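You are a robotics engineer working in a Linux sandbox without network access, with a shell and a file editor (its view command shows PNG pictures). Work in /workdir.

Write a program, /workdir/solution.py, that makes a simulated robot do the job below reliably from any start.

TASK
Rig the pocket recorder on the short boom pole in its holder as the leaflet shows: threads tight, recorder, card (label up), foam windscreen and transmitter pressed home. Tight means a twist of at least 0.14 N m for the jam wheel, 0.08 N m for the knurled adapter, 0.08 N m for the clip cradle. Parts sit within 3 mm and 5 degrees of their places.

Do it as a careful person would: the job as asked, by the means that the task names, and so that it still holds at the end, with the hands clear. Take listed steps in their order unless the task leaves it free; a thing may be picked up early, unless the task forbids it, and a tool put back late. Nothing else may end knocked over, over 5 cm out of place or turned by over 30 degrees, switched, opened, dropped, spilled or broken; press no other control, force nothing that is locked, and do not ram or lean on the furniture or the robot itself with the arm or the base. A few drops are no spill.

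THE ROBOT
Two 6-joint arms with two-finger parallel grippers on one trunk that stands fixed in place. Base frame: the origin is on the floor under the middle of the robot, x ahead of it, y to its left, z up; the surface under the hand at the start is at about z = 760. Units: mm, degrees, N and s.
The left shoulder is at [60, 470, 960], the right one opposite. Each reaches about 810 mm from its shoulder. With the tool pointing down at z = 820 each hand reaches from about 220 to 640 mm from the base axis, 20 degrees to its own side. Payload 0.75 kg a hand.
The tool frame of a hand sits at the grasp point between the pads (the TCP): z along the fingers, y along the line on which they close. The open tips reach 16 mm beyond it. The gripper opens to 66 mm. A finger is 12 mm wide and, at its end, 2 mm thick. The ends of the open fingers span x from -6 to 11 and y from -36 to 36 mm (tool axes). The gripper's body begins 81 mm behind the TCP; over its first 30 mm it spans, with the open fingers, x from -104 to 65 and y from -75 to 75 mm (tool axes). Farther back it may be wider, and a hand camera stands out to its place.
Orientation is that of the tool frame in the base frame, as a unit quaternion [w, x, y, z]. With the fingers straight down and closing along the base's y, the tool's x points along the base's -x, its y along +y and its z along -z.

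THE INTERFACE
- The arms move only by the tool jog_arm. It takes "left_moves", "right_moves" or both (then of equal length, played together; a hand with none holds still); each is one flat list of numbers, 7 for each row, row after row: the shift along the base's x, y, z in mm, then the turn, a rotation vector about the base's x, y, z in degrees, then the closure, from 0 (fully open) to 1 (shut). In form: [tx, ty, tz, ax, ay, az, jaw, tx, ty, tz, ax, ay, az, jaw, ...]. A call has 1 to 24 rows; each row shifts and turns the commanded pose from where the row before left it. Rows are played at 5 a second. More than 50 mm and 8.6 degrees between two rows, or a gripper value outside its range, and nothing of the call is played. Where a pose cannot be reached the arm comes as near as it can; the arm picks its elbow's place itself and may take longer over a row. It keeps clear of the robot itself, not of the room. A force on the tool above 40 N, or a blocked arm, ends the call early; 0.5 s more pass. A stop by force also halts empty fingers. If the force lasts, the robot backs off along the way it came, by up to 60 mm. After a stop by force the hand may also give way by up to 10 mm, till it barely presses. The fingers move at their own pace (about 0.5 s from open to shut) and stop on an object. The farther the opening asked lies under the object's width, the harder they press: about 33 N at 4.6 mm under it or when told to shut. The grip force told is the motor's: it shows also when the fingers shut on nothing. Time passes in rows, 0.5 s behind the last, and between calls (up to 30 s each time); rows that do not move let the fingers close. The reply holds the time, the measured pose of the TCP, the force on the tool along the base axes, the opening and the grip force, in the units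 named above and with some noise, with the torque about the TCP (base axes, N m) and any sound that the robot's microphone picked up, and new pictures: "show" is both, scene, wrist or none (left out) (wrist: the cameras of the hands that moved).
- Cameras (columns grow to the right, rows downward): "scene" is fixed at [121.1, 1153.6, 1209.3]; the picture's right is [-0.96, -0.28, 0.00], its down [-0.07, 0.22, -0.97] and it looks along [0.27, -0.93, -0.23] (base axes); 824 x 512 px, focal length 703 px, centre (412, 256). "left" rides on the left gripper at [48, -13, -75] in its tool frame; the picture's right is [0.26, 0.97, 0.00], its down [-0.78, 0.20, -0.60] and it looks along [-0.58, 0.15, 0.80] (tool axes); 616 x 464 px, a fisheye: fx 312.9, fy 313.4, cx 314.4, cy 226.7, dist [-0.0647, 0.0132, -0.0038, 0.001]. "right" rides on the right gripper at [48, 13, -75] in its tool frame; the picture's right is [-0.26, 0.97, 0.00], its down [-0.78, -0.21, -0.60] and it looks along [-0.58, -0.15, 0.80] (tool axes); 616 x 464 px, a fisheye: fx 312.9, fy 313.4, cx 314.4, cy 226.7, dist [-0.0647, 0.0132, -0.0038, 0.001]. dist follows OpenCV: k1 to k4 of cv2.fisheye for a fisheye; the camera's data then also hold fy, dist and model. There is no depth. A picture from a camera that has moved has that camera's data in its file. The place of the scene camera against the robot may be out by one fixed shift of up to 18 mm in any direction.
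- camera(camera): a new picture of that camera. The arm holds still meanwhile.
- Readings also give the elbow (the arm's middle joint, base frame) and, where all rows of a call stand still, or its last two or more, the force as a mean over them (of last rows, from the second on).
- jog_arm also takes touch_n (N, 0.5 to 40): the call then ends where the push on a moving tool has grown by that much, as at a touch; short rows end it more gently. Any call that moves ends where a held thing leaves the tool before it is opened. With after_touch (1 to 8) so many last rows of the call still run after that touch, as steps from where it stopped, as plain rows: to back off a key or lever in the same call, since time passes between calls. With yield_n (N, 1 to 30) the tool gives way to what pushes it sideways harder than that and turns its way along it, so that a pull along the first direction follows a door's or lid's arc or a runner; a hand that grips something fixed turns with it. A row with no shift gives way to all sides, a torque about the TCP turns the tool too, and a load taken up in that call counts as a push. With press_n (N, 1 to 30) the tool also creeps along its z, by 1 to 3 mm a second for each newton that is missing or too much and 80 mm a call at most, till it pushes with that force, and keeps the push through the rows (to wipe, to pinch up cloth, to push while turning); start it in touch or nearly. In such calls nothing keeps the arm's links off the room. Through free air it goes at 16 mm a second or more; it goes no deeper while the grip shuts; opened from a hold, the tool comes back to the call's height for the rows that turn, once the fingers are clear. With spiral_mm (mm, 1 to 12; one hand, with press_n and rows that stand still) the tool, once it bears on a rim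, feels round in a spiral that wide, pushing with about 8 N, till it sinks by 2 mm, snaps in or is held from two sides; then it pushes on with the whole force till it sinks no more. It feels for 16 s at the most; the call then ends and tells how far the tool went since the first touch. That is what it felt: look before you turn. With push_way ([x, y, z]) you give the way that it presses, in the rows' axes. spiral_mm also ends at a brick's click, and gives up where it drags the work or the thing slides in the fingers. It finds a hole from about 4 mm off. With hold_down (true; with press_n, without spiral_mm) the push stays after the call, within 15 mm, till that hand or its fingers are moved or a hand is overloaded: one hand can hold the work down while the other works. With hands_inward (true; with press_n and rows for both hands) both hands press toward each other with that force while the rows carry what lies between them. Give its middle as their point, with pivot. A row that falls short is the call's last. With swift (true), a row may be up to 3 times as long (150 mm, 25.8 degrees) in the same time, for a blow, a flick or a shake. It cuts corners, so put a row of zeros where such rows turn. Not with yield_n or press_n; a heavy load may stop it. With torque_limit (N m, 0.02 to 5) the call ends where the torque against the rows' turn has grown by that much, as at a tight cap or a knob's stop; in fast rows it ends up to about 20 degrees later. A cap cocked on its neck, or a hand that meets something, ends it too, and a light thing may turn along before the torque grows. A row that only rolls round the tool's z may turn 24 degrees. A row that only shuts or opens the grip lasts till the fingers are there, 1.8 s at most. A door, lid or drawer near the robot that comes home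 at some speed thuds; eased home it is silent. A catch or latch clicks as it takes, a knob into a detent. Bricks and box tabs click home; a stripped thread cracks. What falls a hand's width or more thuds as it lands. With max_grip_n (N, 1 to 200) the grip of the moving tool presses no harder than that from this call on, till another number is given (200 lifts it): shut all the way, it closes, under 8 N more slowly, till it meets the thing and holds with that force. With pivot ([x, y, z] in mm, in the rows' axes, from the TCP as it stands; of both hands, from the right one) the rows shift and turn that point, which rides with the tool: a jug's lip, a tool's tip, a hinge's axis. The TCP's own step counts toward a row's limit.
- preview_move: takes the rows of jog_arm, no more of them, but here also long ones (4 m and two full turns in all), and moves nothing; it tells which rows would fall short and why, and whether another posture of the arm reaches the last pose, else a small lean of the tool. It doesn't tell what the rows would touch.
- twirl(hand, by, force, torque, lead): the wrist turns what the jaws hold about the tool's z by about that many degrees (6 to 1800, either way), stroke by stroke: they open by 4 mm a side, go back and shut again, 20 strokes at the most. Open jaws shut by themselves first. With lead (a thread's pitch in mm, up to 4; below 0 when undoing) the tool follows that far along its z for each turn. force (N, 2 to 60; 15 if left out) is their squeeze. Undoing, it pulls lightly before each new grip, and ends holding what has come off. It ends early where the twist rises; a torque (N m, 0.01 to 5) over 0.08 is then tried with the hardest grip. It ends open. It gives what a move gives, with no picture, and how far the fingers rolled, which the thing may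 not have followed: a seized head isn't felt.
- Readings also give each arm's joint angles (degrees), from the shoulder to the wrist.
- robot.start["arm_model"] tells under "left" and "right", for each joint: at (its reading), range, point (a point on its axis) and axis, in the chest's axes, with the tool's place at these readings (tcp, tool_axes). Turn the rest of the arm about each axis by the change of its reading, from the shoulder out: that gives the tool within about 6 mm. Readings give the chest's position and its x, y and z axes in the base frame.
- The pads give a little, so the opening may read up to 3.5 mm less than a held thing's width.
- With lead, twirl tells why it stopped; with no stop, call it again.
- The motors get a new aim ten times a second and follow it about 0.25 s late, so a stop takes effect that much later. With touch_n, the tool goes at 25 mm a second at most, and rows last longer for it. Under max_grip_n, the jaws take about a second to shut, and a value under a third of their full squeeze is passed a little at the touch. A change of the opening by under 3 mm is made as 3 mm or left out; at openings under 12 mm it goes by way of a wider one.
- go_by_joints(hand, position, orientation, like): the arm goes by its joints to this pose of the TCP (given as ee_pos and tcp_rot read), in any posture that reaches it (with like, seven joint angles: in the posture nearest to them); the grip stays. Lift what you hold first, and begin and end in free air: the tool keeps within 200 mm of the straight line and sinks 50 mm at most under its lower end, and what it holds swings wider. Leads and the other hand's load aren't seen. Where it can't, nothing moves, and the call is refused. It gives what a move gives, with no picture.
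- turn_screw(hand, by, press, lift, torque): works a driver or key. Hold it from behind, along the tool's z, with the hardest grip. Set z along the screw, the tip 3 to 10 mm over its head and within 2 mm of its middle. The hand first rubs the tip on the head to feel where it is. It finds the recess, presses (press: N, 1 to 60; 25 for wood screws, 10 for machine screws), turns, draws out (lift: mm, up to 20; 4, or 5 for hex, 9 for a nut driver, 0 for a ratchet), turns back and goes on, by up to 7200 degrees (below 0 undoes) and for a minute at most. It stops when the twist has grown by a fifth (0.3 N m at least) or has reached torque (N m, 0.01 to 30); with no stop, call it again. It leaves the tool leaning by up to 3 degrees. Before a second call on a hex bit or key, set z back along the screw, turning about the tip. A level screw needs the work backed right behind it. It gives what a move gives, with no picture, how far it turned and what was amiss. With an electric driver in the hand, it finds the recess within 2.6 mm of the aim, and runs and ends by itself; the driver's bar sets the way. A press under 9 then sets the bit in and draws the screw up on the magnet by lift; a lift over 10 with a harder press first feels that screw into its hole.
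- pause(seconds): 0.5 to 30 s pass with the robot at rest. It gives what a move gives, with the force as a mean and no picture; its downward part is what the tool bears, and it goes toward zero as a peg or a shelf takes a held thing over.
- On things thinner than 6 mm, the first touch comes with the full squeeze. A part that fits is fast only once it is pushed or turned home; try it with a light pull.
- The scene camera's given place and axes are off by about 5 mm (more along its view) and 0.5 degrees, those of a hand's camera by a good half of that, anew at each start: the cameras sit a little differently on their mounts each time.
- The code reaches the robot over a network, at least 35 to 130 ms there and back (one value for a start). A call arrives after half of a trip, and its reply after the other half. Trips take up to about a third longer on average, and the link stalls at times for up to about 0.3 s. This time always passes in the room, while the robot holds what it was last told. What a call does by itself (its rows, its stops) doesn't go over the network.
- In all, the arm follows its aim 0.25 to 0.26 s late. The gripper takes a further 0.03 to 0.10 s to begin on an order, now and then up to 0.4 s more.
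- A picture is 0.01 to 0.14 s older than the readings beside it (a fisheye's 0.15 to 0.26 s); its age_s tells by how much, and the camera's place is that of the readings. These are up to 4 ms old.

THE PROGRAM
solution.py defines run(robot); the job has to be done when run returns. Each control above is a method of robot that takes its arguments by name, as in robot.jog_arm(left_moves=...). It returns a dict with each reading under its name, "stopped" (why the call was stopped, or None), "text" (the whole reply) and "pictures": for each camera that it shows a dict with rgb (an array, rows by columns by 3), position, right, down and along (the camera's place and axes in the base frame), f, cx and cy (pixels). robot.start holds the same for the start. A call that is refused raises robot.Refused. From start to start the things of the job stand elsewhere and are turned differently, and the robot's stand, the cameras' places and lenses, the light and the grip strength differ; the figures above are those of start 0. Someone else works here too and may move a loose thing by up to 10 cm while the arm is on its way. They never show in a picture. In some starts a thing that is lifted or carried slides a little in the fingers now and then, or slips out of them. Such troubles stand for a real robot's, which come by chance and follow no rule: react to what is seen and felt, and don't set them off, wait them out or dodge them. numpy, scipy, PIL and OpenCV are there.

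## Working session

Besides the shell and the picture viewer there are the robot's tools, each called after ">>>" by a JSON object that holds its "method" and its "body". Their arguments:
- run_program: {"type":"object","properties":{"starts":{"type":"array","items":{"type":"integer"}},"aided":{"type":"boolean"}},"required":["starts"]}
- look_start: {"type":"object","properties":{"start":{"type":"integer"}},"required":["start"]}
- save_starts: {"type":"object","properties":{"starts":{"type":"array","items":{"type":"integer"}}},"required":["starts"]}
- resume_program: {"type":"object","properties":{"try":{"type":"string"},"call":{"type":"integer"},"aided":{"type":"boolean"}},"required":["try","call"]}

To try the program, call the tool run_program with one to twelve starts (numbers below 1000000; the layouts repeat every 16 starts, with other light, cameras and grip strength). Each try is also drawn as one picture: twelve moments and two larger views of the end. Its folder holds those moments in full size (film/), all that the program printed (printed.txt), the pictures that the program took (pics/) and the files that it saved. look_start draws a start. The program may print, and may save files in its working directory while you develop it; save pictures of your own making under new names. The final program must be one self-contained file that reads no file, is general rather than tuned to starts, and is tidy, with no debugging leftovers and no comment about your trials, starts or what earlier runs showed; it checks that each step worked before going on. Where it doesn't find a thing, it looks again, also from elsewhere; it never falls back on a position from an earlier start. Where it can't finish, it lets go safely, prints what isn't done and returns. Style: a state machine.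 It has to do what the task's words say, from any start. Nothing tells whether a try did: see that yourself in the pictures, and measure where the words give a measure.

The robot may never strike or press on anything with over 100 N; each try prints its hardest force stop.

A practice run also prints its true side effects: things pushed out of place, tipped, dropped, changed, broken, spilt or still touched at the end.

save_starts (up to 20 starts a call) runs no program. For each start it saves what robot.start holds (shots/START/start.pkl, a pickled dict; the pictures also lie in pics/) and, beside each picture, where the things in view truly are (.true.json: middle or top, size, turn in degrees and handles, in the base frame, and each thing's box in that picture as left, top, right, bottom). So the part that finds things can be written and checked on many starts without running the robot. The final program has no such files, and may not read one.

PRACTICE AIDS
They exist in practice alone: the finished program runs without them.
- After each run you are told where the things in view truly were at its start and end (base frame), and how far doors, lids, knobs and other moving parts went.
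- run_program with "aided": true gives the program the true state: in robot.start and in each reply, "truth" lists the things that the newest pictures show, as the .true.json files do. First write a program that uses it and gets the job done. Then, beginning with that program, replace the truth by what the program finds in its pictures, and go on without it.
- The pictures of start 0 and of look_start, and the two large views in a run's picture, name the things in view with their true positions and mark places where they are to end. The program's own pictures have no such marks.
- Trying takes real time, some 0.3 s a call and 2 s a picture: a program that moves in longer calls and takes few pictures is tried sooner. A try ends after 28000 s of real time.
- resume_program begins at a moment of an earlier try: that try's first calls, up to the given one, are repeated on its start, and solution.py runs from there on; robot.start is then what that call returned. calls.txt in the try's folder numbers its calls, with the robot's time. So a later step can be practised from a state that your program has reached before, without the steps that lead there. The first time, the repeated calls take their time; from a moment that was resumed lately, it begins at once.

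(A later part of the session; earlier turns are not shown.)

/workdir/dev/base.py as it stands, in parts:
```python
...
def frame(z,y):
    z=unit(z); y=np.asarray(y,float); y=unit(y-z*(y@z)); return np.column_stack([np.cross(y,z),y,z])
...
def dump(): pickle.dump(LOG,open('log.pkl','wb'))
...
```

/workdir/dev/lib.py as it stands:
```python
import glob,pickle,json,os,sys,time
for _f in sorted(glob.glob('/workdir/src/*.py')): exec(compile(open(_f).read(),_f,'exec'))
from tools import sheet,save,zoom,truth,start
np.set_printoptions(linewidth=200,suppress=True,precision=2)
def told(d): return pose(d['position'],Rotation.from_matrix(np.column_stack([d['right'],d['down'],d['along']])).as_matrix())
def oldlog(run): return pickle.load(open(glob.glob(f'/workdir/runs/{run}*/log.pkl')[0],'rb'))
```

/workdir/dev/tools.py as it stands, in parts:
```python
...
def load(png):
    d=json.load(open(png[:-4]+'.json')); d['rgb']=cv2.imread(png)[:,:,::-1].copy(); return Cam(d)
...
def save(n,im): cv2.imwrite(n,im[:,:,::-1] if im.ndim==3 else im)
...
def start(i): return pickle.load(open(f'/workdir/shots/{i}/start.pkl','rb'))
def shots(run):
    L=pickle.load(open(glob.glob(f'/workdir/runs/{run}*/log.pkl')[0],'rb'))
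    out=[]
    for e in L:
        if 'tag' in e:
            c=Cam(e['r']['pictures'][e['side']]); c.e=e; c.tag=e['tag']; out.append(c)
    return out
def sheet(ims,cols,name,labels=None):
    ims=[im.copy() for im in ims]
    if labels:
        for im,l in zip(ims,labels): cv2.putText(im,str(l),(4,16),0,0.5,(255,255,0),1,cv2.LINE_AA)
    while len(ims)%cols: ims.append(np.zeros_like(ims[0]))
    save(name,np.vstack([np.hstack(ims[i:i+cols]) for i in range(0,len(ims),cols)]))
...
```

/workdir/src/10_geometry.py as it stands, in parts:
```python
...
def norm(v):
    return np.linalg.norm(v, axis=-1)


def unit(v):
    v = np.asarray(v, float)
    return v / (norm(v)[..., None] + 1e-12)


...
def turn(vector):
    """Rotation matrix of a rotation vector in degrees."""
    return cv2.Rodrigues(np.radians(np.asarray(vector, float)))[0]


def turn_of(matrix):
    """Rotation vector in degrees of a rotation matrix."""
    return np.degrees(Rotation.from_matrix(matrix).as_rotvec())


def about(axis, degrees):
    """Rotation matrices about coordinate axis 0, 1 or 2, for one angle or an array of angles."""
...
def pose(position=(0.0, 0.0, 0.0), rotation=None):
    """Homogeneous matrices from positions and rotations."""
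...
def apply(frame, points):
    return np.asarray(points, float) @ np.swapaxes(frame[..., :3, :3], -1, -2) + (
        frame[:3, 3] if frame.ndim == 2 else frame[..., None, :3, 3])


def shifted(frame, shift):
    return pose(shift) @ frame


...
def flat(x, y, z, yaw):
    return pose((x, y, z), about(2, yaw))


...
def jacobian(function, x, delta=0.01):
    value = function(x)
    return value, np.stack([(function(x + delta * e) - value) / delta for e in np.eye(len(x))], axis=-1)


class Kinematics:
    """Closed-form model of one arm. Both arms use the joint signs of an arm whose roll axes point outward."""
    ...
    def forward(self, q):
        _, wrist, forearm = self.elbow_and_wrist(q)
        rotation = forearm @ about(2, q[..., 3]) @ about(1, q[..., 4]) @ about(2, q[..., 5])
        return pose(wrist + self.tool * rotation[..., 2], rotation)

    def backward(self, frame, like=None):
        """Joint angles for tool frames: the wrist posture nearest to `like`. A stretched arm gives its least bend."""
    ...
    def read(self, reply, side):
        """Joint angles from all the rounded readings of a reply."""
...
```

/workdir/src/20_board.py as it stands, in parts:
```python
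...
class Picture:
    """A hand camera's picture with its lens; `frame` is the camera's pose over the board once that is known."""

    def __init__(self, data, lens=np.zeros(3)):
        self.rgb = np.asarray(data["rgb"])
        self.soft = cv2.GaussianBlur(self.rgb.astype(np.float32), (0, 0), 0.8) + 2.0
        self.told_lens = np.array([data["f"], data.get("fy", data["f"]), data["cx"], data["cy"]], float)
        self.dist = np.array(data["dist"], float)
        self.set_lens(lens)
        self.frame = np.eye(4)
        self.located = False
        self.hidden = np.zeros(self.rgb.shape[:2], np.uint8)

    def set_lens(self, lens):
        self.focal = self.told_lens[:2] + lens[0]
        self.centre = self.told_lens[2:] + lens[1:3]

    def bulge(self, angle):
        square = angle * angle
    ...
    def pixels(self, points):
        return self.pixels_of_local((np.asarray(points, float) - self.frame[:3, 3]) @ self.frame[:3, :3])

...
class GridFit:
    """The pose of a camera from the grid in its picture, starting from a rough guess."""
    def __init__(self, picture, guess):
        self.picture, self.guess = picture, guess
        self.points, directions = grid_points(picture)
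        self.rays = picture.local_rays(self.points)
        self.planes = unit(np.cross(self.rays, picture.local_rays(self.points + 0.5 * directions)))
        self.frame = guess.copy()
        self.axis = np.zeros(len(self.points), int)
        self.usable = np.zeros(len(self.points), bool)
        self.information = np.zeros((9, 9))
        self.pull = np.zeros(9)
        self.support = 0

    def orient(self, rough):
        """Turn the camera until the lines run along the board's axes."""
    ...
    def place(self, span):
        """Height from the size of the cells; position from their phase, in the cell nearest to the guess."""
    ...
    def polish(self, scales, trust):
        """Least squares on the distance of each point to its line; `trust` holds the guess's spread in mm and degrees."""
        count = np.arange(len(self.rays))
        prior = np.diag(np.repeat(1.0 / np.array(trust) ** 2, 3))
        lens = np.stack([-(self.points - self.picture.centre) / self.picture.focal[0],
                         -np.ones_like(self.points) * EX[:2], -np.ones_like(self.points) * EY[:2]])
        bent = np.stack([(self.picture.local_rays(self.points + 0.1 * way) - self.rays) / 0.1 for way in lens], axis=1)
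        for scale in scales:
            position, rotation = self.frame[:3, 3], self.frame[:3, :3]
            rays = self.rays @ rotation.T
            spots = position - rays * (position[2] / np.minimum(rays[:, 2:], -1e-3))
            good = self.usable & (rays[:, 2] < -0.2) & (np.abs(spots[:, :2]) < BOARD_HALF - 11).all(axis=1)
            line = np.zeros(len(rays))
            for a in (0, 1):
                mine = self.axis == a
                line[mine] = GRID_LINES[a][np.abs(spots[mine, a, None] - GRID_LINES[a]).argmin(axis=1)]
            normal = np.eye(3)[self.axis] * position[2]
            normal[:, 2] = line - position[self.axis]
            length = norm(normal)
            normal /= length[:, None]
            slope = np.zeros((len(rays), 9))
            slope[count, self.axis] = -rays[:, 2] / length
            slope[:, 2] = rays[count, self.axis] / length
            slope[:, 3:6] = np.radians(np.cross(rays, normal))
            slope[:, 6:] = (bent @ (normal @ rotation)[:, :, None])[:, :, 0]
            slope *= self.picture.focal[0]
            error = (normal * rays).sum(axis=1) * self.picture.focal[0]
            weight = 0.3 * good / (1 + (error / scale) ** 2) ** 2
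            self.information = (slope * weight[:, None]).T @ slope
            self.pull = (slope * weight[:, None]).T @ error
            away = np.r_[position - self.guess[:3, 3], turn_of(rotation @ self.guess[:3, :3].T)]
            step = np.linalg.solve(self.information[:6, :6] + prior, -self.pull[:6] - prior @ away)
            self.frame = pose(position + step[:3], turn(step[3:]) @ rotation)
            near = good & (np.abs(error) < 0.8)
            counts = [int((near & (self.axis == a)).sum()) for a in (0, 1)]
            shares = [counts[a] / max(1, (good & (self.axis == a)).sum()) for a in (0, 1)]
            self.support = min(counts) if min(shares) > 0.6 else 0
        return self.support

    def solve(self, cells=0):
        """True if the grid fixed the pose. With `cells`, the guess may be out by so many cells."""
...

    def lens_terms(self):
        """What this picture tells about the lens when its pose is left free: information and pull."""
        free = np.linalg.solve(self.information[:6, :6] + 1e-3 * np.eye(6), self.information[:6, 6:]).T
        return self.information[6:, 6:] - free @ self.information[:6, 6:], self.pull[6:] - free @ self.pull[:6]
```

```bash
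cd /workdir/dev; cat > t3.py <<'E'
from lib import *
L=oldlog('005'); s=start(10); K=Kinematics(s['arm_model']['right'],s['chest position'])
E=[e for e in L if 'rows' in e and e['side']=='right']
q0=K.backward(pose(E[0]['cp'],E[0]['cR']))
for e in E[:1]+E[1:24]+E[33:57]:
    c=K.backward(pose(e['cp'],e['cR'])); q=K.read(e['r'],'right')
    print(c-q0,q-q0,np.array(e['r']['right_ee_pos'])-E[0]['cp'],e['r']['right_joint angles'],e['r']['time'])
E
python t3.py
```

```text
[0. 0. 0. 0. 0. 0.] [-0.24 -0.38 -0.17  0.29  0.47 -0.07] [ 0.2 -0.8  3.5] [32.7, 14.9, 0.0, 101.1, 0.3, 64.0, 2.8] 5.4
[ 0.2 -0.   0.   0.  -0.  -0. ] [-0.05 -0.38 -0.12  0.31  0.51 -0.09] [-0.9  0.1  3.3] [32.9, 14.9, 0.0, 101.1, 0.3, 64.0, 2.8] 6.2
[ 0.4 -0.   0.   0.  -0.  -0. ] [-0.05 -0.35 -0.01  0.3   0.21 -0.09] [-0.6  0.3  2.5] [32.9, 14.9, 0.0, 101.2, 0.3, 63.7, 2.8] 7.0
[ 0.6 -0.   0.   0.  -0.  -0. ] [ 0.12 -0.35  0.1   0.43  0.22 -0.05] [-2.   1.3  2. ] [33.0, 14.9, 0.0, 101.3, 0.4, 63.7, 2.8] 7.8
[ 0.8 -0.   0.   0.  -0.  -0. ] [ 0.37 -0.31  0.13  0.32  0.08 -0.18] [-2.6  2.6  1.6] [33.3, 15.0, 0.0, 101.4, 0.3, 63.6, 2.7] 8.6
[ 1. -0.  0.  0. -0. -0.] [ 0.68 -0.2   0.28  0.25  0.01 -0.19] [-4.3  3.8  0.1] [33.6, 15.1, 0.0, 101.5, 0.3, 63.5, 2.7] 9.4
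[ 1.2 -0.   0.   0.  -0.  -0. ] [ 0.91 -0.17  0.24  0.29 -0.02 -0.15] [-5.   5.5  0.1] [33.8, 15.1, 0.0, 101.5, 0.3, 63.5, 2.7] 10.2
[ 1.4 -0.   0.   0.  -0.  -0. ] [ 0.93 -0.16  0.27  0.63 -0.2  -0.48] [-5.3  6.8 -0.1] [33.8, 15.1, 0.0, 101.5, 0.6, 63.3, 2.4] 11.0
[ 1.6 -0.   0.   0.  -0.  -0. ] [ 1.2  -0.2   0.32  0.5  -0.26 -0.48] [-6.2  7.9  0. ] [34.1, 15.1, 0.0, 101.5, 0.5, 63.2, 2.4] 11.8
[ 1.4 -0.   0.   0.  -0.  -0. ] [ 1.2  -0.21  0.35  0.5  -0.3  -0.48] [-6.2  7.9 -0.1] [34.1, 15.1, 0.0, 101.6, 0.5, 63.2, 2.4] 12.6
[ 1.2 -0.   0.   0.  -0.  -0. ] [ 1.2  -0.21  0.37  0.49 -0.29 -0.49] [-6.3  7.8 -0.2] [34.1, 15.1, 0.0, 101.6, 0.5, 63.2, 2.4] 13.4
[ 1. -0.  0.  0. -0. -0.] [ 1.18 -0.12  0.35  0.29 -0.23 -0.39] [-6.   7.1 -0.8] [34.1, 15.1, 0.0, 101.6, 0.3, 63.3, 2.5] 14.2
[ 0.8 -0.   0.   0.  -0.  -0. ] [ 1.1  -0.13  0.36  0.3  -0.22 -0.38] [-5.8  6.6 -0.8] [34.0, 15.1, 0.0, 101.6, 0.3, 63.3, 2.5] 15.0
[ 0.6 -0.   0.   0.  -0.  -0. ] [ 0.83 -0.13  0.37  0.33 -0.23 -0.4 ] [-4.8  5.1 -0.8] [33.7, 15.1, 0.0, 101.6, 0.3, 63.3, 2.5] 15.8
[ 0.4 -0.   0.   0.  -0.  -0. ] [ 0.67 -0.12  0.37  0.31 -0.41 -0.37] [-3.7  4.4 -0.9] [33.6, 15.2, 0.0, 101.6, 0.3, 63.1, 2.5] 16.7
[ 0.2 -0.   0.   0.  -0.  -0. ] [ 0.39 -0.07  0.41  0.46 -0.3  -0.4 ] [-3.4  2.8 -1.4] [33.3, 15.2, 0.0, 101.6, 0.5, 63.2, 2.5] 17.5
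[ 0. -0.  0.  0. -0. -0.] [ 0.12 -0.08  0.39  0.48 -0.3  -0.38] [-2.3  1.3 -1.3] [33.0, 15.2, 0.0, 101.6, 0.5, 63.2, 2.5] 18.3
[-0.2 -0.   0.   0.  -0.  -0. ] [-0.   -0.03  0.42  0.32 -0.18 -0.47] [-2.1 -0.2 -1.7] [32.9, 15.3, 0.0, 101.6, 0.3, 63.3, 2.4] 19.3
[-0.4 -0.   0.   0.  -0.  -0. ] [-0.28  0.04  0.34  0.32 -0.23 -0.48] [-0.5 -1.5 -1.9] [32.6, 15.3, 0.0, 101.6, 0.3, 63.3, 2.4] 20.1
[-0.6 -0.   0.   0.  -0.  -0. ] [-0.5   0.02  0.36  0.34 -0.4  -0.48] [ 0.7 -2.5 -1.8] [32.4, 15.3, 0.0, 101.6, 0.3, 63.1, 2.4] 20.9
[-0.8 -0.   0.   0.  -0.  -0. ] [-0.63  0.03  0.39  0.33 -0.4  -0.47] [ 1.1 -3.4 -2. ] [32.3, 15.3, 0.0, 101.6, 0.3, 63.1, 2.4] 21.7
[-1. -0.  0.  0. -0. -0.] [-0.72  0.    0.45  0.33 -0.52 -0.46] [ 1.5 -3.8 -2.1] [32.2, 15.3, 0.0, 101.7, 0.3, 63.0, 2.4] 22.5
[-1.2 -0.   0.   0.  -0.  -0. ] [-1.02 -0.01  0.45  0.32 -0.51 -0.48] [ 2.6 -5.7 -2. ] [31.9, 15.3, 0.0, 101.7, 0.3, 63.0, 2.4] 23.3
[-1.4 -0.   0.   0.  -0.  -0. ] [-1.19  0.01  0.41  0.2  -0.02 -0.38] [ 2.2 -7.8 -2. ] [31.7, 15.3, 0.0, 101.7, 0.2, 63.5, 2.5] 24.1
[ 0.   0.2  0.   0.  -0.  -0. ] [-0.39  0.02  0.5   0.2  -0.4  -0.17] [-0.2 -2.6 -2.5] [32.5, 15.3, 0.0, 101.7, 0.2, 63.1, 2.7] 32.1
[ 0.   0.4  0.   0.  -0.  -0. ] [-0.36  0.    0.53  0.32 -0.24 -0.4 ] [-1.1 -2.5 -2.5] [32.5, 15.3, 0.0, 101.8, 0.3, 63.3, 2.5] 32.9
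[ 0.   0.6  0.   0.  -0.  -0. ] [-0.36  0.01  0.57  0.33 -0.41 -0.47] [-0.8 -2.3 -2.7] [32.5, 15.3, 0.0, 101.8, 0.3, 63.1, 2.4] 33.7
[ 0.   0.8  0.   0.  -0.  -0. ] [-0.38  0.48  0.53  0.34 -0.23 -0.48] [-1.5 -2.9 -5.8] [32.5, 15.8, 0.0, 101.8, 0.3, 63.3, 2.4] 34.5
[ 0.  1.  0.  0. -0. -0.] [-0.4   0.6   0.55  0.34 -0.31 -0.48] [-1.4 -3.  -6.7] [32.5, 15.9, 0.0, 101.8, 0.3, 63.2, 2.4] 35.3
[ 0.   1.2  0.   0.  -0.  -0. ] [-0.38  0.68  0.57  0.34 -0.42 -0.48] [-1.4 -2.8 -7.4] [32.5, 16.0, 0.0, 101.8, 0.3, 63.1, 2.4] 36.1
[ 0.   1.4  0.   0.  -0.  -0. ] [-0.37  1.24  0.68  0.31 -0.2  -0.4 ] [ -3.1  -3.9 -11.8] [32.5, 16.5, 0.0, 101.9, 0.3, 63.3, 2.5] 36.9
[ 0.   1.6  0.   0.  -0.  -0. ] [-0.36  1.35  0.68  0.33 -0.21 -0.4 ] [ -3.3  -3.9 -12.6] [32.5, 16.6, 0.0, 101.9, 0.3, 63.3, 2.5] 37.7
[ 0.   1.4  0.   0.  -0.  -0. ] [-0.34  1.36  0.66  0.3  -0.14 -0.39] [ -3.4  -3.9 -12.6] [32.5, 16.6, 0.0, 101.9, 0.3, 63.4, 2.5] 38.5
[ 0.   1.2  0.   0.  -0.  -0. ] [-0.34  1.36  0.66  0.5  -0.13 -0.38] [ -3.8  -3.4 -12.6] [32.6, 16.6, 0.0, 101.9, 0.5, 63.4, 2.5] 39.3
[ 0.  1.  0.  0. -0. -0.] [-0.33  1.34  0.64  0.57 -0.12 -0.39] [ -3.8  -3.1 -12.3] [32.6, 16.6, 0.0, 101.9, 0.6, 63.4, 2.5] 40.1
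[ 0.   0.8  0.   0.  -0.  -0. ] [-0.33  1.33  0.63  0.47 -0.11 -0.37] [ -3.6  -3.3 -12.2] [32.6, 16.6, 0.0, 101.9, 0.5, 63.4, 2.5] 40.9
[ 0.   0.6  0.   0.  -0.  -0. ] [-0.32  1.31  0.63  0.48 -0.09 -0.37] [ -3.7  -3.3 -12.1] [32.6, 16.6, 0.0, 101.9, 0.5, 63.4, 2.5] 41.8
[ 0.   0.4  0.   0.  -0.  -0. ] [-0.33  1.29  0.6   0.5  -0.13 -0.38] [ -3.4  -3.1 -11.8] [32.6, 16.6, 0.0, 101.9, 0.5, 63.4, 2.5] 42.6
[ 0.   0.2  0.   0.  -0.  -0. ] [-0.33  1.3   0.6   0.48  0.13 -0.38] [ -4.2  -3.7 -11.8] [32.6, 16.6, 0.0, 101.8, 0.5, 63.6, 2.5] 43.4
[ 0. -0.  0.  0. -0. -0.] [-0.36  0.93  0.62  0.4  -0.3  -0.37] [-2.4 -3.1 -9.4] [32.6, 16.2, 0.0, 101.8, 0.4, 63.2, 2.5] 44.2
[ 0.  -0.2  0.   0.  -0.  -0. ] [-0.3   0.7   0.56  0.39 -0.22 -0.29] [-2.3 -2.6 -7.5] [32.6, 16.0, 0.0, 101.8, 0.4, 63.3, 2.6] 45.0
[ 0.  -0.4  0.   0.  -0.  -0. ] [-0.32  0.39  0.6   0.37 -0.09 -0.29] [-2.5 -2.9 -5.5] [32.6, 15.7, 0.0, 101.8, 0.4, 63.4, 2.6] 45.8
[ 0.  -0.6  0.   0.  -0.  -0. ] [-0.31  0.36  0.61  0.37 -0.03 -0.29] [-2.7 -3.  -5.4] [32.6, 15.6, 0.0, 101.8, 0.4, 63.5, 2.6] 46.6
[ 0.  -0.8  0.   0.  -0.  -0. ] [-0.31  0.    0.59  0.37 -0.08 -0.29] [-2.1 -2.6 -2.7] [32.6, 15.3, 0.0, 101.8, 0.4, 63.4, 2.6] 47.4
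[ 0. -1.  0.  0. -0. -0.] [-0.37 -0.1   0.56  0.39 -0.27 -0.26] [-1.1 -2.4 -1.9] [32.6, 15.2, 0.0, 101.8, 0.4, 63.2, 2.6] 48.2
[ 0.  -1.2  0.   0.  -0.  -0. ] [-0.31 -0.11  0.56  0.37  0.02 -0.29] [-2.2 -2.6 -1.8] [32.6, 15.2, 0.0, 101.8, 0.4, 63.5, 2.6] 49.0
[ 0.  -1.4  0.   0.  -0.  -0. ] [-0.32 -0.41  0.5   0.62 -0.21 -0.67] [-1.3 -1.2  0.6] [32.6, 14.9, 0.0, 101.8, 0.6, 63.3, 2.2] 49.9
[ 0.  -1.6  0.   0.  -0.  -0. ] [-0.32 -0.44  0.52  0.62 -0.22 -0.67] [-1.3 -1.2  0.7] [32.6, 14.8, 0.0, 101.8, 0.6, 63.3, 2.2] 50.7
```

```bash
cd /workdir/dev; python -c "
from tools import *
S=shots('005')
g=lambda c:(255*(c.rgb/255.)**0.6).astype(np.uint8)
sheet([g(S[i]) for i in (0,3,6,7,10,13)],3,'/tmp/a.png',[S[i].e['gap'] for i in (0,3,6,7,10,13)])
"
```

```text
(no output)
```

View /tmp/a.png

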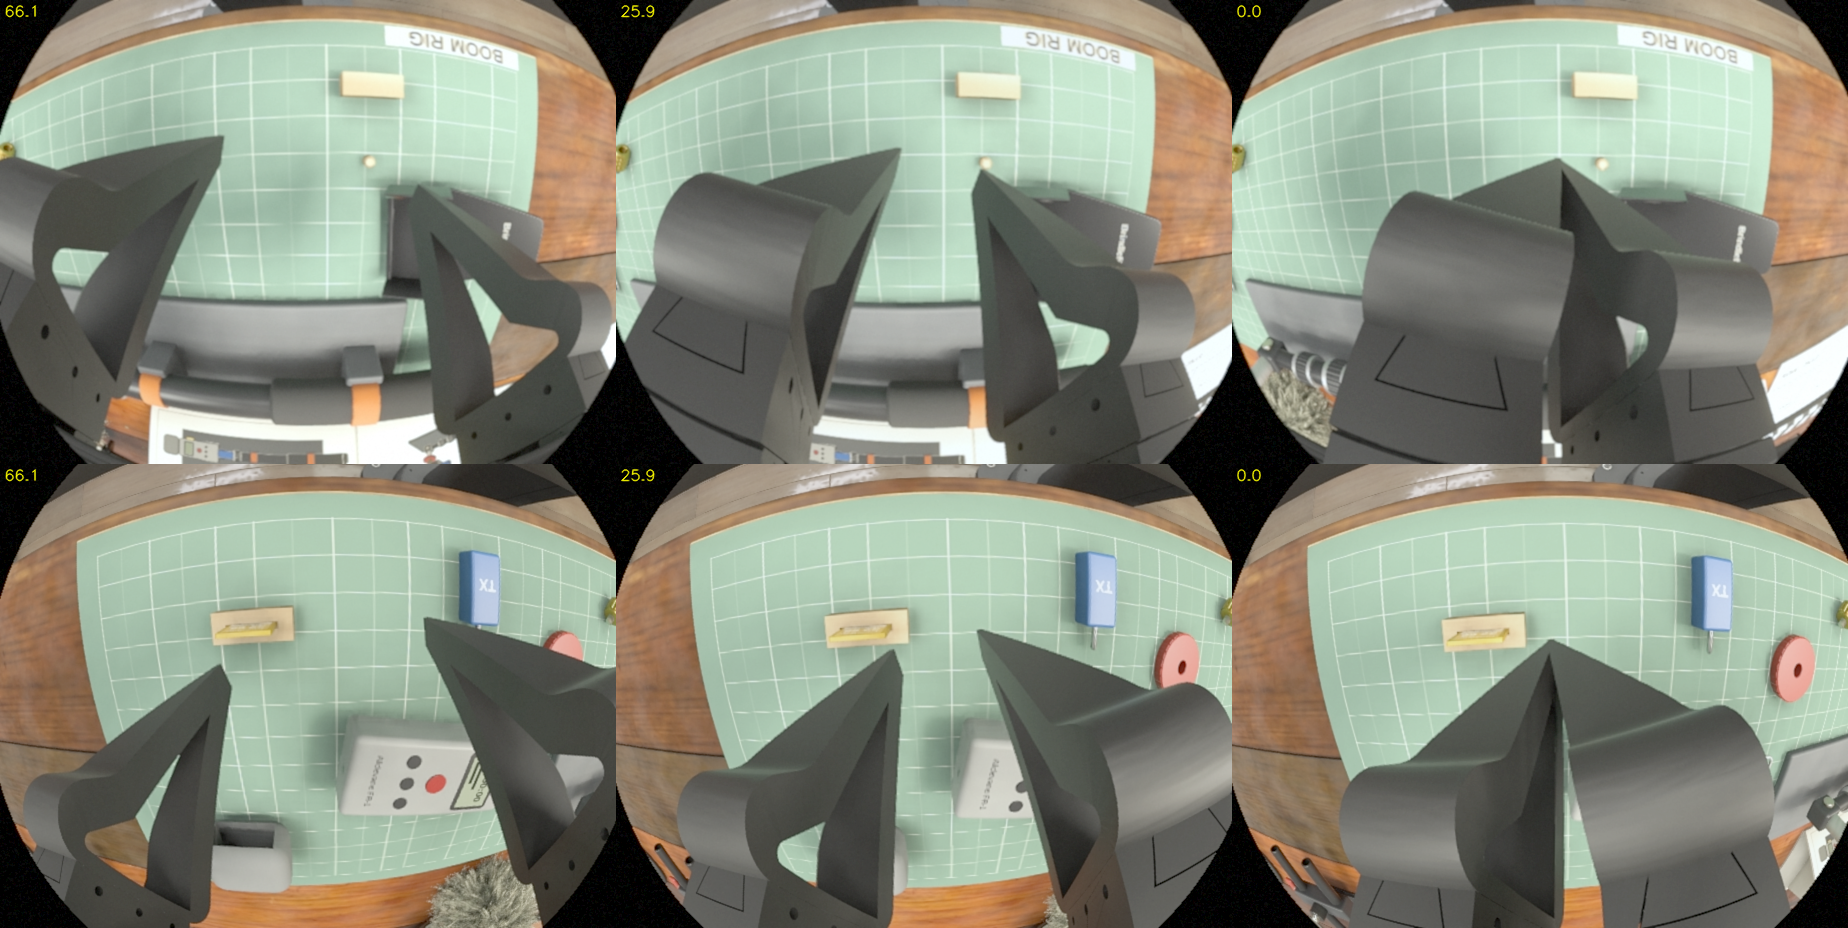

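```bash
cd /workdir/dev; cat > t4.py <<'E'
from lib import *
import tools
S=tools.shots('004'); b=np.array([363,-150,771.]); out=[]
s=start(10); Ks={k:Kinematics(s['arm_model'][k],s['chest position']) for k in ('left','right')}
L=oldlog('004'); last={}
for e in L:
    if 'rows' in e: last[e['side']]=e['r']
    if 'tag' not in e: continue
    d=e['r']['pictures'][e['side']]; P=Picture(d); g=shifted(told(d),-b+(np.array([3,-3,0]) if e['side']=='right' else 0))
    F=GridFit(P,g); F.orient(True); F.place(20); ok=F.polish((3,2,1.2,.8,.6,.6),(30,10))
    q=Ks[e['side']].read(last[e['side']],e['side'])
    print(len(out),e['tag'],ok,F.frame[:3,3]-g[:3,3],turn_of(F.frame[:3,:3]@g[:3,:3].T))
    out.append(dict(data=d,frame=F.frame,q=q,side=e['side'],tag=e['tag'],ok=ok,H=F.information,lens=F.lens_terms()))
pickle.dump(out,open('/workdir/dev/loc004.pkl','wb'))
E
python t4.py
```

```text
0 board 180 85 300 1025 [ 13.55 -19.84  -3.04] [ 1.69  0.68 -1.25]
1 wheel 180 85 135 2403 [-6.04  0.   -3.68] [ 1.33  0.77 -2.07]
2 wheel 180 45 135 2099 [-3.9  -1.42 -6.45] [ 0.82  0.85 -2.13]
3 adapter 180 85 135 1879 [-5.99  0.37 -3.27] [ 1.11  0.96 -2.05]
4 adapter 180 45 135 976 [-4.27 -0.41 -7.03] [ 0.47  0.86 -2.08]
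5 adapter 240 45 135 2282 [-1.51 -0.81 -6.87] [ 0.62  0.82 -2.14]
6 adapter 120 45 135 2024 [-5.09  0.82 -6.4 ] [ 0.87  1.19 -1.85]
7 adapter 142 35 135 1294 [-4.57 -1.43 -7.3 ] [ 0.61  1.28 -1.84]
8 adapter 232 35 135 1993 [-0.63 -0.62 -4.45] [ 0.49  0.81 -2.22]
9 adapter 300 45 135 1888 [-0.48  1.22 -7.26] [ 0.86  0.55 -2.08]
10 recorder 180 85 160 2917 [-6.42 -1.14 -4.  ] [ 1.71  0.44 -1.85]
11 recorder 180 45 160 2310 [-4.28 -1.18 -5.97] [ 1.29  0.54 -2.05]
12 recorder 240 45 160 2336 [-1.93 -0.95 -6.93] [ 1.2   0.04 -2.09]
13 recorder 120 45 160 1962 [-5.52  0.51 -5.57] [ 1.45  0.69 -1.88]
14 recorder 270 35 180 0 [  0.69  -3.63 -11.43] [ 3.65  0.08 -2.11]
15 recorder 180 30 170 2054 [-3.75 -2.46 -6.71] [ 0.98  0.82 -2.11]
16 recorder 330 40 170 2090 [-0.89  2.19 -6.53] [ 1.63 -0.21 -1.81]
17 tx 180 85 135 1794 [-6.88  0.07 -3.98] [ 1.3   0.51 -2.21]
18 tx 180 45 135 1347 [-4.83 -1.2  -6.31] [ 0.88  0.67 -2.23]
19 tx 240 45 135 2184 [-2.28 -0.88 -6.71] [ 0.84  0.29 -2.3 ]
20 tx 120 45 135 1735 [-5.92  0.36 -5.85] [ 1.07  0.77 -2.08]
21 tx 280 40 135 1213 [-0.66 -0.66 -7.82] [ 1.69  0.16 -2.32]
22 card 180 85 145 1751 [12.4   0.01 -4.84] [ 1.5   0.12 -2.1 ]
23 card 180 45 145 1236 [-4.89 -0.36 -6.94] [ 1.32 -0.07 -2.14]
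24 card 240 45 145 2313 [-2.25 -0.82 -7.28] [ 1.1  -0.41 -2.22]
25 card 120 45 145 1898 [-6.46  0.8  -5.55] [ 1.43  0.37 -1.94]
26 card 290 40 145 2191 [-0.82  0.77 -7.09] [ 1.12 -0.63 -2.19]
27 foam 180 85 160 1817 [-6.5  -2.19 -4.9 ] [ 1.91 -0.01 -1.6 ]
28 foam 180 45 160 1403 [15.96 -1.64 -6.37] [ 1.49 -0.13 -2.02]
29 foam 240 45 160 1938 [-1.51 -1.69 -7.55] [ 1.4  -0.49 -1.97]
30 foam 120 45 160 2067 [-5.31  0.05 -5.47] [ 1.75  0.18 -1.84]
31 foam 180 28 180 1524 [-2.32 -2.37 -6.39] [ 1.23 -0.09 -2.24]
32 stud 180 85 140 2480 [-4.63 -2.18 -2.76] [ 1.82  1.12 -0.93]
33 stud 180 40 140 1351 [17.11 -1.28 -5.88] [ 1.3   1.3  -1.41]
34 stud 240 35 140 1156 [ 0.06 -0.29 -6.19] [ 1.41  0.61 -1.72]
35 stud 270 30 140 0 [-2.58 -6.   -7.32] [ 3.42 -0.5  -2.69]
36 stud 200 15 150 1096 [-0.05 -2.51 -6.9 ] [ 0.86  1.17 -1.8 ]
37 cradle 180 85 160 1118 [ 0.41  0.68 -0.58] [ 1.3  -0.67 -1.72]
38 cradle 180 45 160 1297 [1.55 1.06 0.67] [ 1.26 -1.   -1.93]
39 cradle 240 45 160 1340 [ 1.28  1.66 -0.09] [ 1.31 -1.15 -1.75]
40 cradle 120 45 160 1132 [0.28 0.15 1.62] [ 1.32 -0.84 -1.9 ]
41 cradle 90 35 160 768 [-1.18  0.25  1.18] [ 0.95 -0.55 -2.03]
42 cradle 180 30 160 1076 [1.89 0.28 1.23] [ 1.12 -1.18 -1.98]
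43 cradle 60 40 160 1133 [-0.93 -0.11  2.1 ] [ 1.37 -0.47 -1.89]
```

```bash
cd /workdir; cat > src/30_calibration.py <<'E'
# ----------------------------------------------------------------------------------------------------------------------
# Calibration: from joint readings to the true places of tool and camera
# ----------------------------------------------------------------------------------------------------------------------
def nominal_mount(side):
    mirror = 1.0 if side == "right" else -1.0
    along = unit([-0.58, -0.153 * mirror, 0.80])
    right = unit([-0.255 * mirror, 0.967, 0.0])
    right = unit(right - along * (right @ along))
    return pose((48.4, 12.7 * mirror, -75.0), np.column_stack([right, np.cross(along, right), along]))


def small_steps(first, second):
    """Shift and small turn from one frame to another in the outer axes, for arrays of frames."""
    change = second[..., :3, :3] @ np.swapaxes(first[..., :3, :3], -1, -2)
    skew = np.stack([change[..., 2, 1] - change[..., 1, 2], change[..., 0, 2] - change[..., 2, 0],
                     change[..., 1, 0] - change[..., 0, 1]], axis=-1)
    return np.concatenate([second[..., :3, 3] - first[..., :3, 3], np.degrees(skew / 2)], axis=-1)


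def gravity_levers(q):
    """How far upper arm, forearm and hand reach out level, as shares of their lengths."""
    upper, fore, roll, pitch = np.radians([q[..., 1] + 11.0, q[..., 1] + q[..., 2], q[..., 3], q[..., 4]])
    hand = np.sin(fore) * np.cos(roll) * np.cos(pitch) + np.cos(fore) * np.sin(pitch)
    return np.sin(upper), np.sin(fore), hand


class Calibration:
    """Terms: place of the board (3), joint offsets (6), sag under gravity (3), seat of the camera on the tool (6)."""
    SPREAD = np.array([30.0, 30.0, 10.0] + [2.0] * 6 + [0.3] * 3 + [4.0] * 3 + [0.5] * 3)
    SCATTER = np.array([0.4] * 3 + [0.08] * 3)

    def __init__(self, kinematics, side, board):
        self.kinematics, self.nominal = kinematics, nominal_mount(side)
        self.expected = np.r_[board, np.zeros(15)]
        self.terms = self.expected.copy()
        self.sightings, self.seats = [], []
        self.mount = self.nominal
        self.latest = None

    def bend(self, q, terms):
        upper, fore, hand = gravity_levers(q)
        none = np.zeros_like(upper)
        return terms[3:9] + np.stack([none, terms[9] * (upper + 0.6 * fore), terms[10] * fore, none,
                                      terms[11] * hand, none], axis=-1)

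    def modelled(self, q, terms):
        return pose(-terms[:3]) @ self.kinematics.forward(q + self.bend(q, terms))

    def remainder(self, q):
        """What the model missed in the latest picture, fading with the change of posture."""
        if self.latest is None:
            return np.eye(4)
        then, place, step = self.latest
        step = step * math.exp(-(norm(q - then) / 25.0) ** 2)
        return pose(place + step[:3], turn(step[3:])) @ pose(-place)

    def tool(self, q):
        return self.remainder(q) @ self.modelled(q, self.terms)

    def joints(self, frames, like):
        """The readings at which the tool truly has these frames (without the remainder)."""
        q = self.kinematics.backward(shifted(frames, self.terms[:3]), like)
        return q - self.bend(q, self.terms)

    def add_sighting(self, q, camera, information):
        spread = np.linalg.inv(information + 1e-3 * np.eye(6))
        self.sightings.append((q, camera, np.linalg.cholesky(np.linalg.inv(spread + np.diag(self.SCATTER ** 2))).T))
        self.refit()
        modelled = self.modelled(q, self.terms) @ self.mount
        missed = small_steps(modelled, camera)
        share = np.diag(self.SCATTER ** 2) @ np.linalg.inv(spread + np.diag(self.SCATTER ** 2))
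        self.latest = q, modelled[:3, 3], share @ missed

    def add_seat(self, mount, information):
        spread = np.linalg.inv(information + 1e-3 * np.eye(6)) + np.diag((self.SCATTER * [1, 1, 1, 3, 3, 3]) ** 2)
        self.seats.append((mount, np.linalg.cholesky(np.linalg.inv(spread)).T))
        self.refit()

    def seated(self, terms):
        return pose(self.nominal[:3, 3] + terms[12:15], turn(terms[15:]) @ self.nominal[:3, :3])

    def misfits(self, terms):
        mount = self.seated(terms)
        rows = [white @ small_steps(seen, mount) for seen, white in self.seats]
        if self.sightings:
            q, seen, white = (np.array(column) for column in zip(*self.sightings))
            rows += list((white @ small_steps(seen, self.modelled(q, terms) @ mount)[..., None])[..., 0])
        return np.array(rows)

    def refit(self):
        for _ in range(3):
            error, slope = jacobian(self.misfits, self.terms)
            weight = 1.0 / (1.0 + (norm(error) / 6.0) ** 2) if len(self.sightings) > 3 else np.ones(len(error))
            weighted = (slope * weight[:, None, None]).reshape(-1, len(self.terms))
            prior = 1.0 / self.SPREAD ** 2
            self.terms = self.terms - np.linalg.solve(
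                weighted.T @ slope.reshape(weighted.shape) + np.diag(prior),
                weighted.T @ error.ravel() + prior * (self.terms - self.expected))
        self.mount = self.seated(self.terms)
E
cd dev; cat > t4.py <<'E'
from lib import *
b=np.array([363,-150,771.]); out=[]
s=start(10); Ks={k:Kinematics(s['arm_model'][k],s['chest position']) for k in ('left','right')}
C={k:Calibration(Ks[k],k,b) for k in Ks}
L=oldlog('004'); last={}; lens={k:[np.eye(3)*1,np.zeros(3)] for k in Ks}
for e in L:
    if 'rows' in e: last[e['side']]=e['r']
    if 'tag' not in e: continue
    k=e['side']; q=Ks[k].read(last[k],k); c=C[k]
    ln=np.linalg.solve(*lens[k])
    d=e['r']['pictures'][k]; P=Picture(d,ln); g=c.tool(q)@c.mount
    if len(out)==0: print(small_steps(told(d),Ks[k].forward(q)@c.nominal)); g=shifted(g,[-3,-3,0])
    F=GridFit(P,g); ok=F.solve(0)
    if len(out)==0:
        F.frame[:3,3]=g[:3,3]+[-3,0,-3]; F.guess=F.frame.copy(); F.place(5); ok=F.polish((3,2,1.2,.8,.6,.6),(30,10))
    t=time.time()
    if ok:
        c.add_sighting(q,F.frame,F.information[:6,:6]); H,p=F.lens_terms(); lens[k][0]+=H; lens[k][1]+=H@ln-p
    print(len(out),e['tag'].ljust(22),ok,F.support,small_steps(g,F.frame),ln,c.terms[12:15],round(time.time()-t,3))
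    out.append(dict(data=d,frame=F.frame if ok else g,q=q,side=k,tag=e['tag'],ok=ok,lens=ln))
for k in C: print(C[k].terms, C[k].misfits(C[k].terms).std(0)*C[k].SCATTER, np.linalg.solve(*lens[k]))
pickle.dump(out,open('/workdir/dev/loc004.pkl','wb'))
E
python t4.py
```

```text
[ 0.79 -0.03 -0.69  0.   -0.2  -0.04]
0 board 180 85 300       1637 1637 [-0.91 -1.17 -2.33  1.96  0.91 -1.24] [0. 0. 0.] [-0.04 -0.09  0.27] 0.008
1 wheel 180 85 135       True 2410 [ 0.03  0.13 -1.14 -0.05  0.07 -0.04] [-0.16 -0.01  0.02] [-0.18  0.13  0.35] 0.008
2 wheel 180 45 135       True 2098 [ 3.43 -1.46 -2.49  0.23  0.01  0.13] [-0.11 -0.14 -0.03] [1.6  0.67 5.58] 0.007
3 adapter 180 85 135     True 1879 [-0.16  0.63 -0.3  -0.02 -0.07 -0.04] [-0.03  0.12  0.02] [1.47 0.84 5.74] 0.008
4 adapter 180 45 135     True 1364 [ 0.3   0.23 -0.09  0.12  0.09 -0.04] [-0.04  0.14  0.02] [1.64 0.87 5.96] 0.007
5 adapter 240 45 135     True 2235 [ 3.29  1.81 -0.13 -0.19 -0.29 -0.02] [-0.04  0.18  0.03] [ 2.67 -2.55  5.93] 0.007
6 adapter 120 45 135     True 2031 [-0.41 -0.53  0.03  0.12 -0.19  0.04] [-0.06  0.15  0.06] [ 2.4  -2.71  5.87] 0.007
7 adapter 142 35 135     True 1288 [-0.03 -0.18 -0.4   0.03 -0.06  0.04] [-0.04  0.19  0.05] [ 2.44 -2.66  6.04] 0.007
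8 adapter 232 35 135     True 1979 [-0.2  -0.02  1.89 -0.05 -0.08 -0.05] [-0.03  0.2   0.04] [ 2.4  -2.58  6.12] 0.007
9 adapter 300 45 135     True 1868 [-0.07  0.11 -0.02  0.03 -0.22 -0.01] [-0.03  0.24  0.04] [ 2.39 -2.64  6.07] 0.008
10 recorder 180 85 160    True 2920 [ 0.54  0.05  0.5   0.12  0.13 -0.05] [-0.04  0.32  0.05] [ 2.38 -2.62  5.87] 0.009
11 recorder 180 45 160    True 2323 [ 0.09 -0.48 -0.16  0.14 -0.06 -0.02] [-0.02  0.28  0.04] [ 2.38 -2.64  5.9 ] 0.009
12 recorder 240 45 160    True 2326 [ 0.21 -0.17 -0.17  0.06 -0.07 -0.01] [-0.    0.36  0.05] [ 2.42 -2.62  5.96] 0.01
13 recorder 120 45 160    True 1946 [ 0.1  -0.44  0.05  0.13 -0.09  0.02] [0.   0.44 0.07] [ 2.36 -2.61  6.01] 0.008
14 recorder 270 35 180    True 1709 [ 0.28  0.16 -0.14  0.12 -0.09  0.04] [0.01 0.46 0.09] [ 2.39 -2.62  6.05] 0.009
15 recorder 180 30 170    True 2052 [-0.26 -0.36 -0.15  0.04  0.11  0.11] [0.03 0.48 0.08] [ 2.38 -2.64  6.06] 0.01
16 recorder 330 40 170    True 2090 [ 0.21  0.08  0.63  0.1  -0.17  0.03] [0.03 0.56 0.09] [ 2.36 -2.65  6.07] 0.009
17 tx 180 85 135          True 1801 [-0.08  0.08  0.04  0.13  0.03 -0.08] [0.04 0.56 0.1 ] [ 2.38 -2.66  6.11] 0.011
18 tx 180 45 135          True 1339 [-0.21 -0.3  -0.5   0.01 -0.08  0.01] [0.05 0.54 0.1 ] [ 2.38 -2.67  6.08] 0.01
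19 tx 240 45 135          True 2159 [-0.2  -0.44  0.04 -0.01 -0.01 -0.04] [0.05 0.55 0.1 ] [ 2.4  -2.65  6.08] 0.009
20 tx 120 45 135          True 1707 [-0.13 -0.53 -0.2   0.06 -0.14  0.06] [0.05 0.54 0.12] [ 2.37 -2.66  6.11] 0.01
21 tx 280 40 135          True 1606 [ 0.12 -0.28  0.15  0.05 -0.08 -0.01] [0.06 0.56 0.12] [ 2.39 -2.64  6.09] 0.009
22 card 180 85 145        True 1797 [ 0.2  -0.06 -0.04  0.2   0.07  0.02] [0.06 0.55 0.12] [ 2.38 -2.64  6.02] 0.01
23 card 180 45 145        True 1433 [-0.44 -0.42 -0.29  0.17  0.06  0.02] [0.06 0.53 0.12] [ 2.39 -2.66  5.95] 0.01
24 card 240 45 145        True 2279 [-0.04 -0.32 -0.24  0.16  0.    0.06] [0.07 0.54 0.12] [ 2.4  -2.64  5.95] 0.01
25 card 120 45 145        True 1900 [-0.32 -0.54  0.06  0.13 -0.08  0.16] [0.07 0.54 0.13] [ 2.38 -2.66  5.96] 0.01
26 card 290 40 145        True 2201 [ 0.04 -0.42  0.16  0.14 -0.09 -0.  ] [0.08 0.55 0.13] [ 2.38 -2.63  5.96] 0.01
27 foam 180 85 160        True 1826 [0.53 0.13 0.33 0.15 0.08 0.02] [0.07 0.56 0.13] [ 2.37 -2.62  5.85] 0.01
28 foam 180 45 160        True 1428 [ 0.21 -0.17 -0.03  0.18  0.04  0.04] [0.07 0.56 0.13] [ 2.36 -2.61  5.86] 0.011
29 foam 240 45 160        True 1929 [ 0.5   0.07 -0.07  0.19  0.02  0.08] [0.08 0.58 0.12] [ 2.36 -2.61  5.89] 0.01
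30 foam 120 45 160        True 2064 [ 0.14 -0.25  0.15  0.16 -0.07  0.08] [0.09 0.59 0.13] [ 2.34 -2.6   5.91] 0.01
31 foam 180 28 180        True 1526 [ 0.3  -0.01  0.18  0.19 -0.02  0.05] [0.09 0.6  0.14] [ 2.33 -2.59  5.94] 0.011
32 stud 180 85 140        True 2493 [ 1.01  1.37  1.    0.04  0.1  -0.1 ] [0.09 0.63 0.14] [ 2.33 -2.57  5.86] 0.01
33 stud 180 40 140        True 1463 [-0.14  0.2   0.23 -0.05  0.03  0.03] [0.1  0.63 0.12] [ 2.33 -2.57  5.83] 0.011
34 stud 240 35 140        True 1152 [-0.18  0.15  0.14 -0.01  0.06 -0.01] [0.1  0.64 0.11] [ 2.32 -2.56  5.83] 0.011
35 stud 270 30 140        True 756 [0.26 0.43 0.22 0.03 0.02 0.01] [0.1  0.64 0.12] [ 2.31 -2.58  5.88] 0.011
36 stud 200 15 150        True 1098 [-0.21  0.3   0.06 -0.   -0.03  0.13] [0.09 0.63 0.12] [ 2.3  -2.57  5.88] 0.011
37 cradle 180 85 160      True 847 [ 0.5   1.13 -2.58  1.29 -0.44 -1.51] [0. 0. 0.] [-0.04  0.03 -0.04] 0.007
38 cradle 180 45 160      True 1291 [ 0.44 -0.94  0.39  0.25 -0.06 -0.08] [-0.15 -0.01 -0.22] [-0.33  0.07  0.34] 0.007
39 cradle 240 45 160      True 1336 [ 0.33  1.14  0.33 -0.13 -0.2   0.01] [-0.13  0.28 -0.13] [-1.3  -0.39  0.06] 0.007
40 cradle 120 45 160      True 1136 [-0.88  0.09  0.5   0.14 -0.33  0.14] [0.09 0.63 0.13] [-1.33 -0.47 -0.17] 0.008
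41 cradle 90 35 160       True 1025 [ 0.55  0.    0.34 -0.01  0.08  0.01] [0.04 0.57 0.08] [-1.27 -0.49  0.04] 0.007
42 cradle 180 30 160      True 1075 [ 0.16  0.59 -0.45  0.04 -0.04  0.04] [-0.02  0.51  0.09] [-1.19 -0.37 -0.05] 0.008
43 cradle 60 40 160       True 1109 [-0.26 -0.06  0.47  0.1   0.06  0.05] [0.07 0.55 0.21] [-1.25 -0.35 -0.26] 0.008
[ 363.53 -146.61  771.72    0.02   -0.25    0.44    1.89    0.27    0.47    0.07   -0.06    0.     -1.25   -0.35   -0.26   -0.03    0.16    0.04] [0.17 0.16 0.28 0.04 0.04 0.04] [0.1  0.63 0.29]
[ 364.22 -147.56  770.41   -0.65   -0.07    0.42    2.02   -0.31   -0.16    0.16   -0.59   -0.11    2.3    -2.57    5.88   -0.16    0.28    0.03] [0.22 0.3  0.35 0.09 0.07 0.05] [0.09 0.63 0.11]
```

```bash
cd /workdir; python - <<'E'
s=open('src/20_board.py').read()
s=s.replace('''    def __init__(self, data, lens=np.zeros(3)):''','''    def __init__(self, data):''')
s=s.replace('''        self.told_lens = np.array([data["f"], data.get("fy", data["f"]), data["cx"], data["cy"]], float)
        self.dist = np.array(data["dist"], float)
        self.set_lens(lens)
''','''        self.focal = np.array([data["f"], data.get("fy", data["f"])], float)
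        self.centre = np.array([data["cx"], data["cy"]], float)
        self.dist = np.array(data["dist"], float)
''')
s=s.replace('''    def set_lens(self, lens):
        self.focal = self.told_lens[:2] + lens[0]
        self.centre = self.told_lens[2:] + lens[1:3]

''','')
s=s.replace('''        self.information = np.zeros((9, 9))
        self.pull = np.zeros(9)
''','''        self.information = np.zeros((6, 6))
''')
a=s.index('        lens = np.stack([-(self.points'); b=s.index('        for scale in scales:')
s=s[:a]+s[b:]
s=s.replace('slope = np.zeros((len(rays), 9))','slope = np.zeros((len(rays), 6))').replace('''            slope[:, 6:] = (bent @ (normal @ rotation)[:, :, None])[:, :, 0]\n''','').replace('slope[:, 3:6]','slope[:, 3:]')
s=s.replace('            self.pull = (slope','            pull = (slope').replace('self.information[:6, :6] + prior, -self.pull[:6]','self.information + prior, -pull')
s=s[:s.index('    def lens_terms')].rstrip()+'\n'
open('src/20_board.py','w').write(s)
s=open('dev/t4.py').read()
s=s.replace('Picture(d,ln)','Picture(d)').replace('; H,p=F.lens_terms(); lens[k][0]+=H; lens[k][1]+=H@ln-p','')
open('dev/t4.py','w').write(s)
E
cd dev; python t4.py | tail -2
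cat >> lib.py <<'E'
def pics(name='loc004'):
    out=[]
    for e in pickle.load(open(f'/workdir/dev/{name}.pkl','rb')):
        P=Picture(e['data']); P.frame=e['frame']; P.e=e; out.append(P)
    return out
def plane(P,frame,u0,u1,v0,v1,res,gamma=1.0,tick=10):
    """picture resampled on the xy plane of frame"""
    us=np.arange(u0,u1,res); vs=np.arange(v1,v0,-res); U,V=np.meshgrid(us,vs)
    px=P.pixels(apply(frame,np.stack([U,V,0*U],-1).reshape(-1,3))).reshape(U.shape+(2,)).astype(np.float32)
    im=cv2.remap(P.rgb,px[...,0],px[...,1],cv2.INTER_CUBIC); im=(255*(im/255.)**gamma).astype(np.uint8)
    for u in range(int(math.ceil(u0/tick))*tick,int(u1),tick):
        x=int((u-u0)/res); cv2.line(im,(x,0),(x,8),(255,255,0),1); cv2.putText(im,str(u),(x-10,20),0,0.38,(255,255,0),1,cv2.LINE_AA)
        for v in range(int(math.ceil(v0/tick))*tick,int(v1),tick): im[max(0,int((v1-v)/res)-1):int((v1-v)/res)+1,max(0,x-1):x+1]=(255,0,255)
    for v in range(int(math.ceil(v0/tick))*tick,int(v1),tick):
        y=int((v1-v)/res); cv2.line(im,(0,y),(8,y),(255,255,0),1); cv2.putText(im,str(v),(10,y+4),0,0.38,(255,255,0),1,cv2.LINE_AA)
    return im
E
python - <<'E'
from lib import *
S=pics()
R=flat(10,-183,0,-9)
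side=R@pose((26,0,0),np.array([[0,0,1],[1,0,0],[0,1,0.]]))
a=plane(S[0],R@pose((0,0,30)),-35,35,-60,90,0.18); b=plane(S[10],R@pose((0,0,30)),-35,35,-60,90,0.18)
c=plane(S[0],R@pose((0,0,22)),-35,35,-60,90,0.18); d=plane(S[13],R@pose((0,0,22)),-35,35,-60,90,0.18)
save('/tmp/a.png',np.hstack([a,b,c,d]))
e=plane(S[16],side,-60,90,-5,40,0.12); f=plane(S[14],R@pose((0,-55,0),about(0,90)),-75,75,-5,40,0.12)
g=plane(S[15],side@pose((0,0,-52)),-60,90,-5,40,0.12);h=plane(S[11],side@pose((0,0,-46)),-60,90,-5,40,0.12)
save('/tmp/b.png',np.vstack([e,f,h]))
E
```

```text
[ 363.37 -146.91  771.72   -0.04   -0.21    0.41    1.92    0.29    0.44    0.05   -0.06    0.01   -1.29   -0.39   -0.32    0.03    0.14    0.04] [0.17 0.13 0.23 0.03 0.03 0.03] [0. 0. 0.]
[ 364.25 -147.6   770.37   -0.66   -0.05    0.41    2.02   -0.32   -0.13    0.14   -0.58   -0.1     2.32   -2.61    5.93   -0.1     0.31    0.03] [0.2  0.3  0.35 0.08 0.07 0.04] [0. 0. 0.]
```

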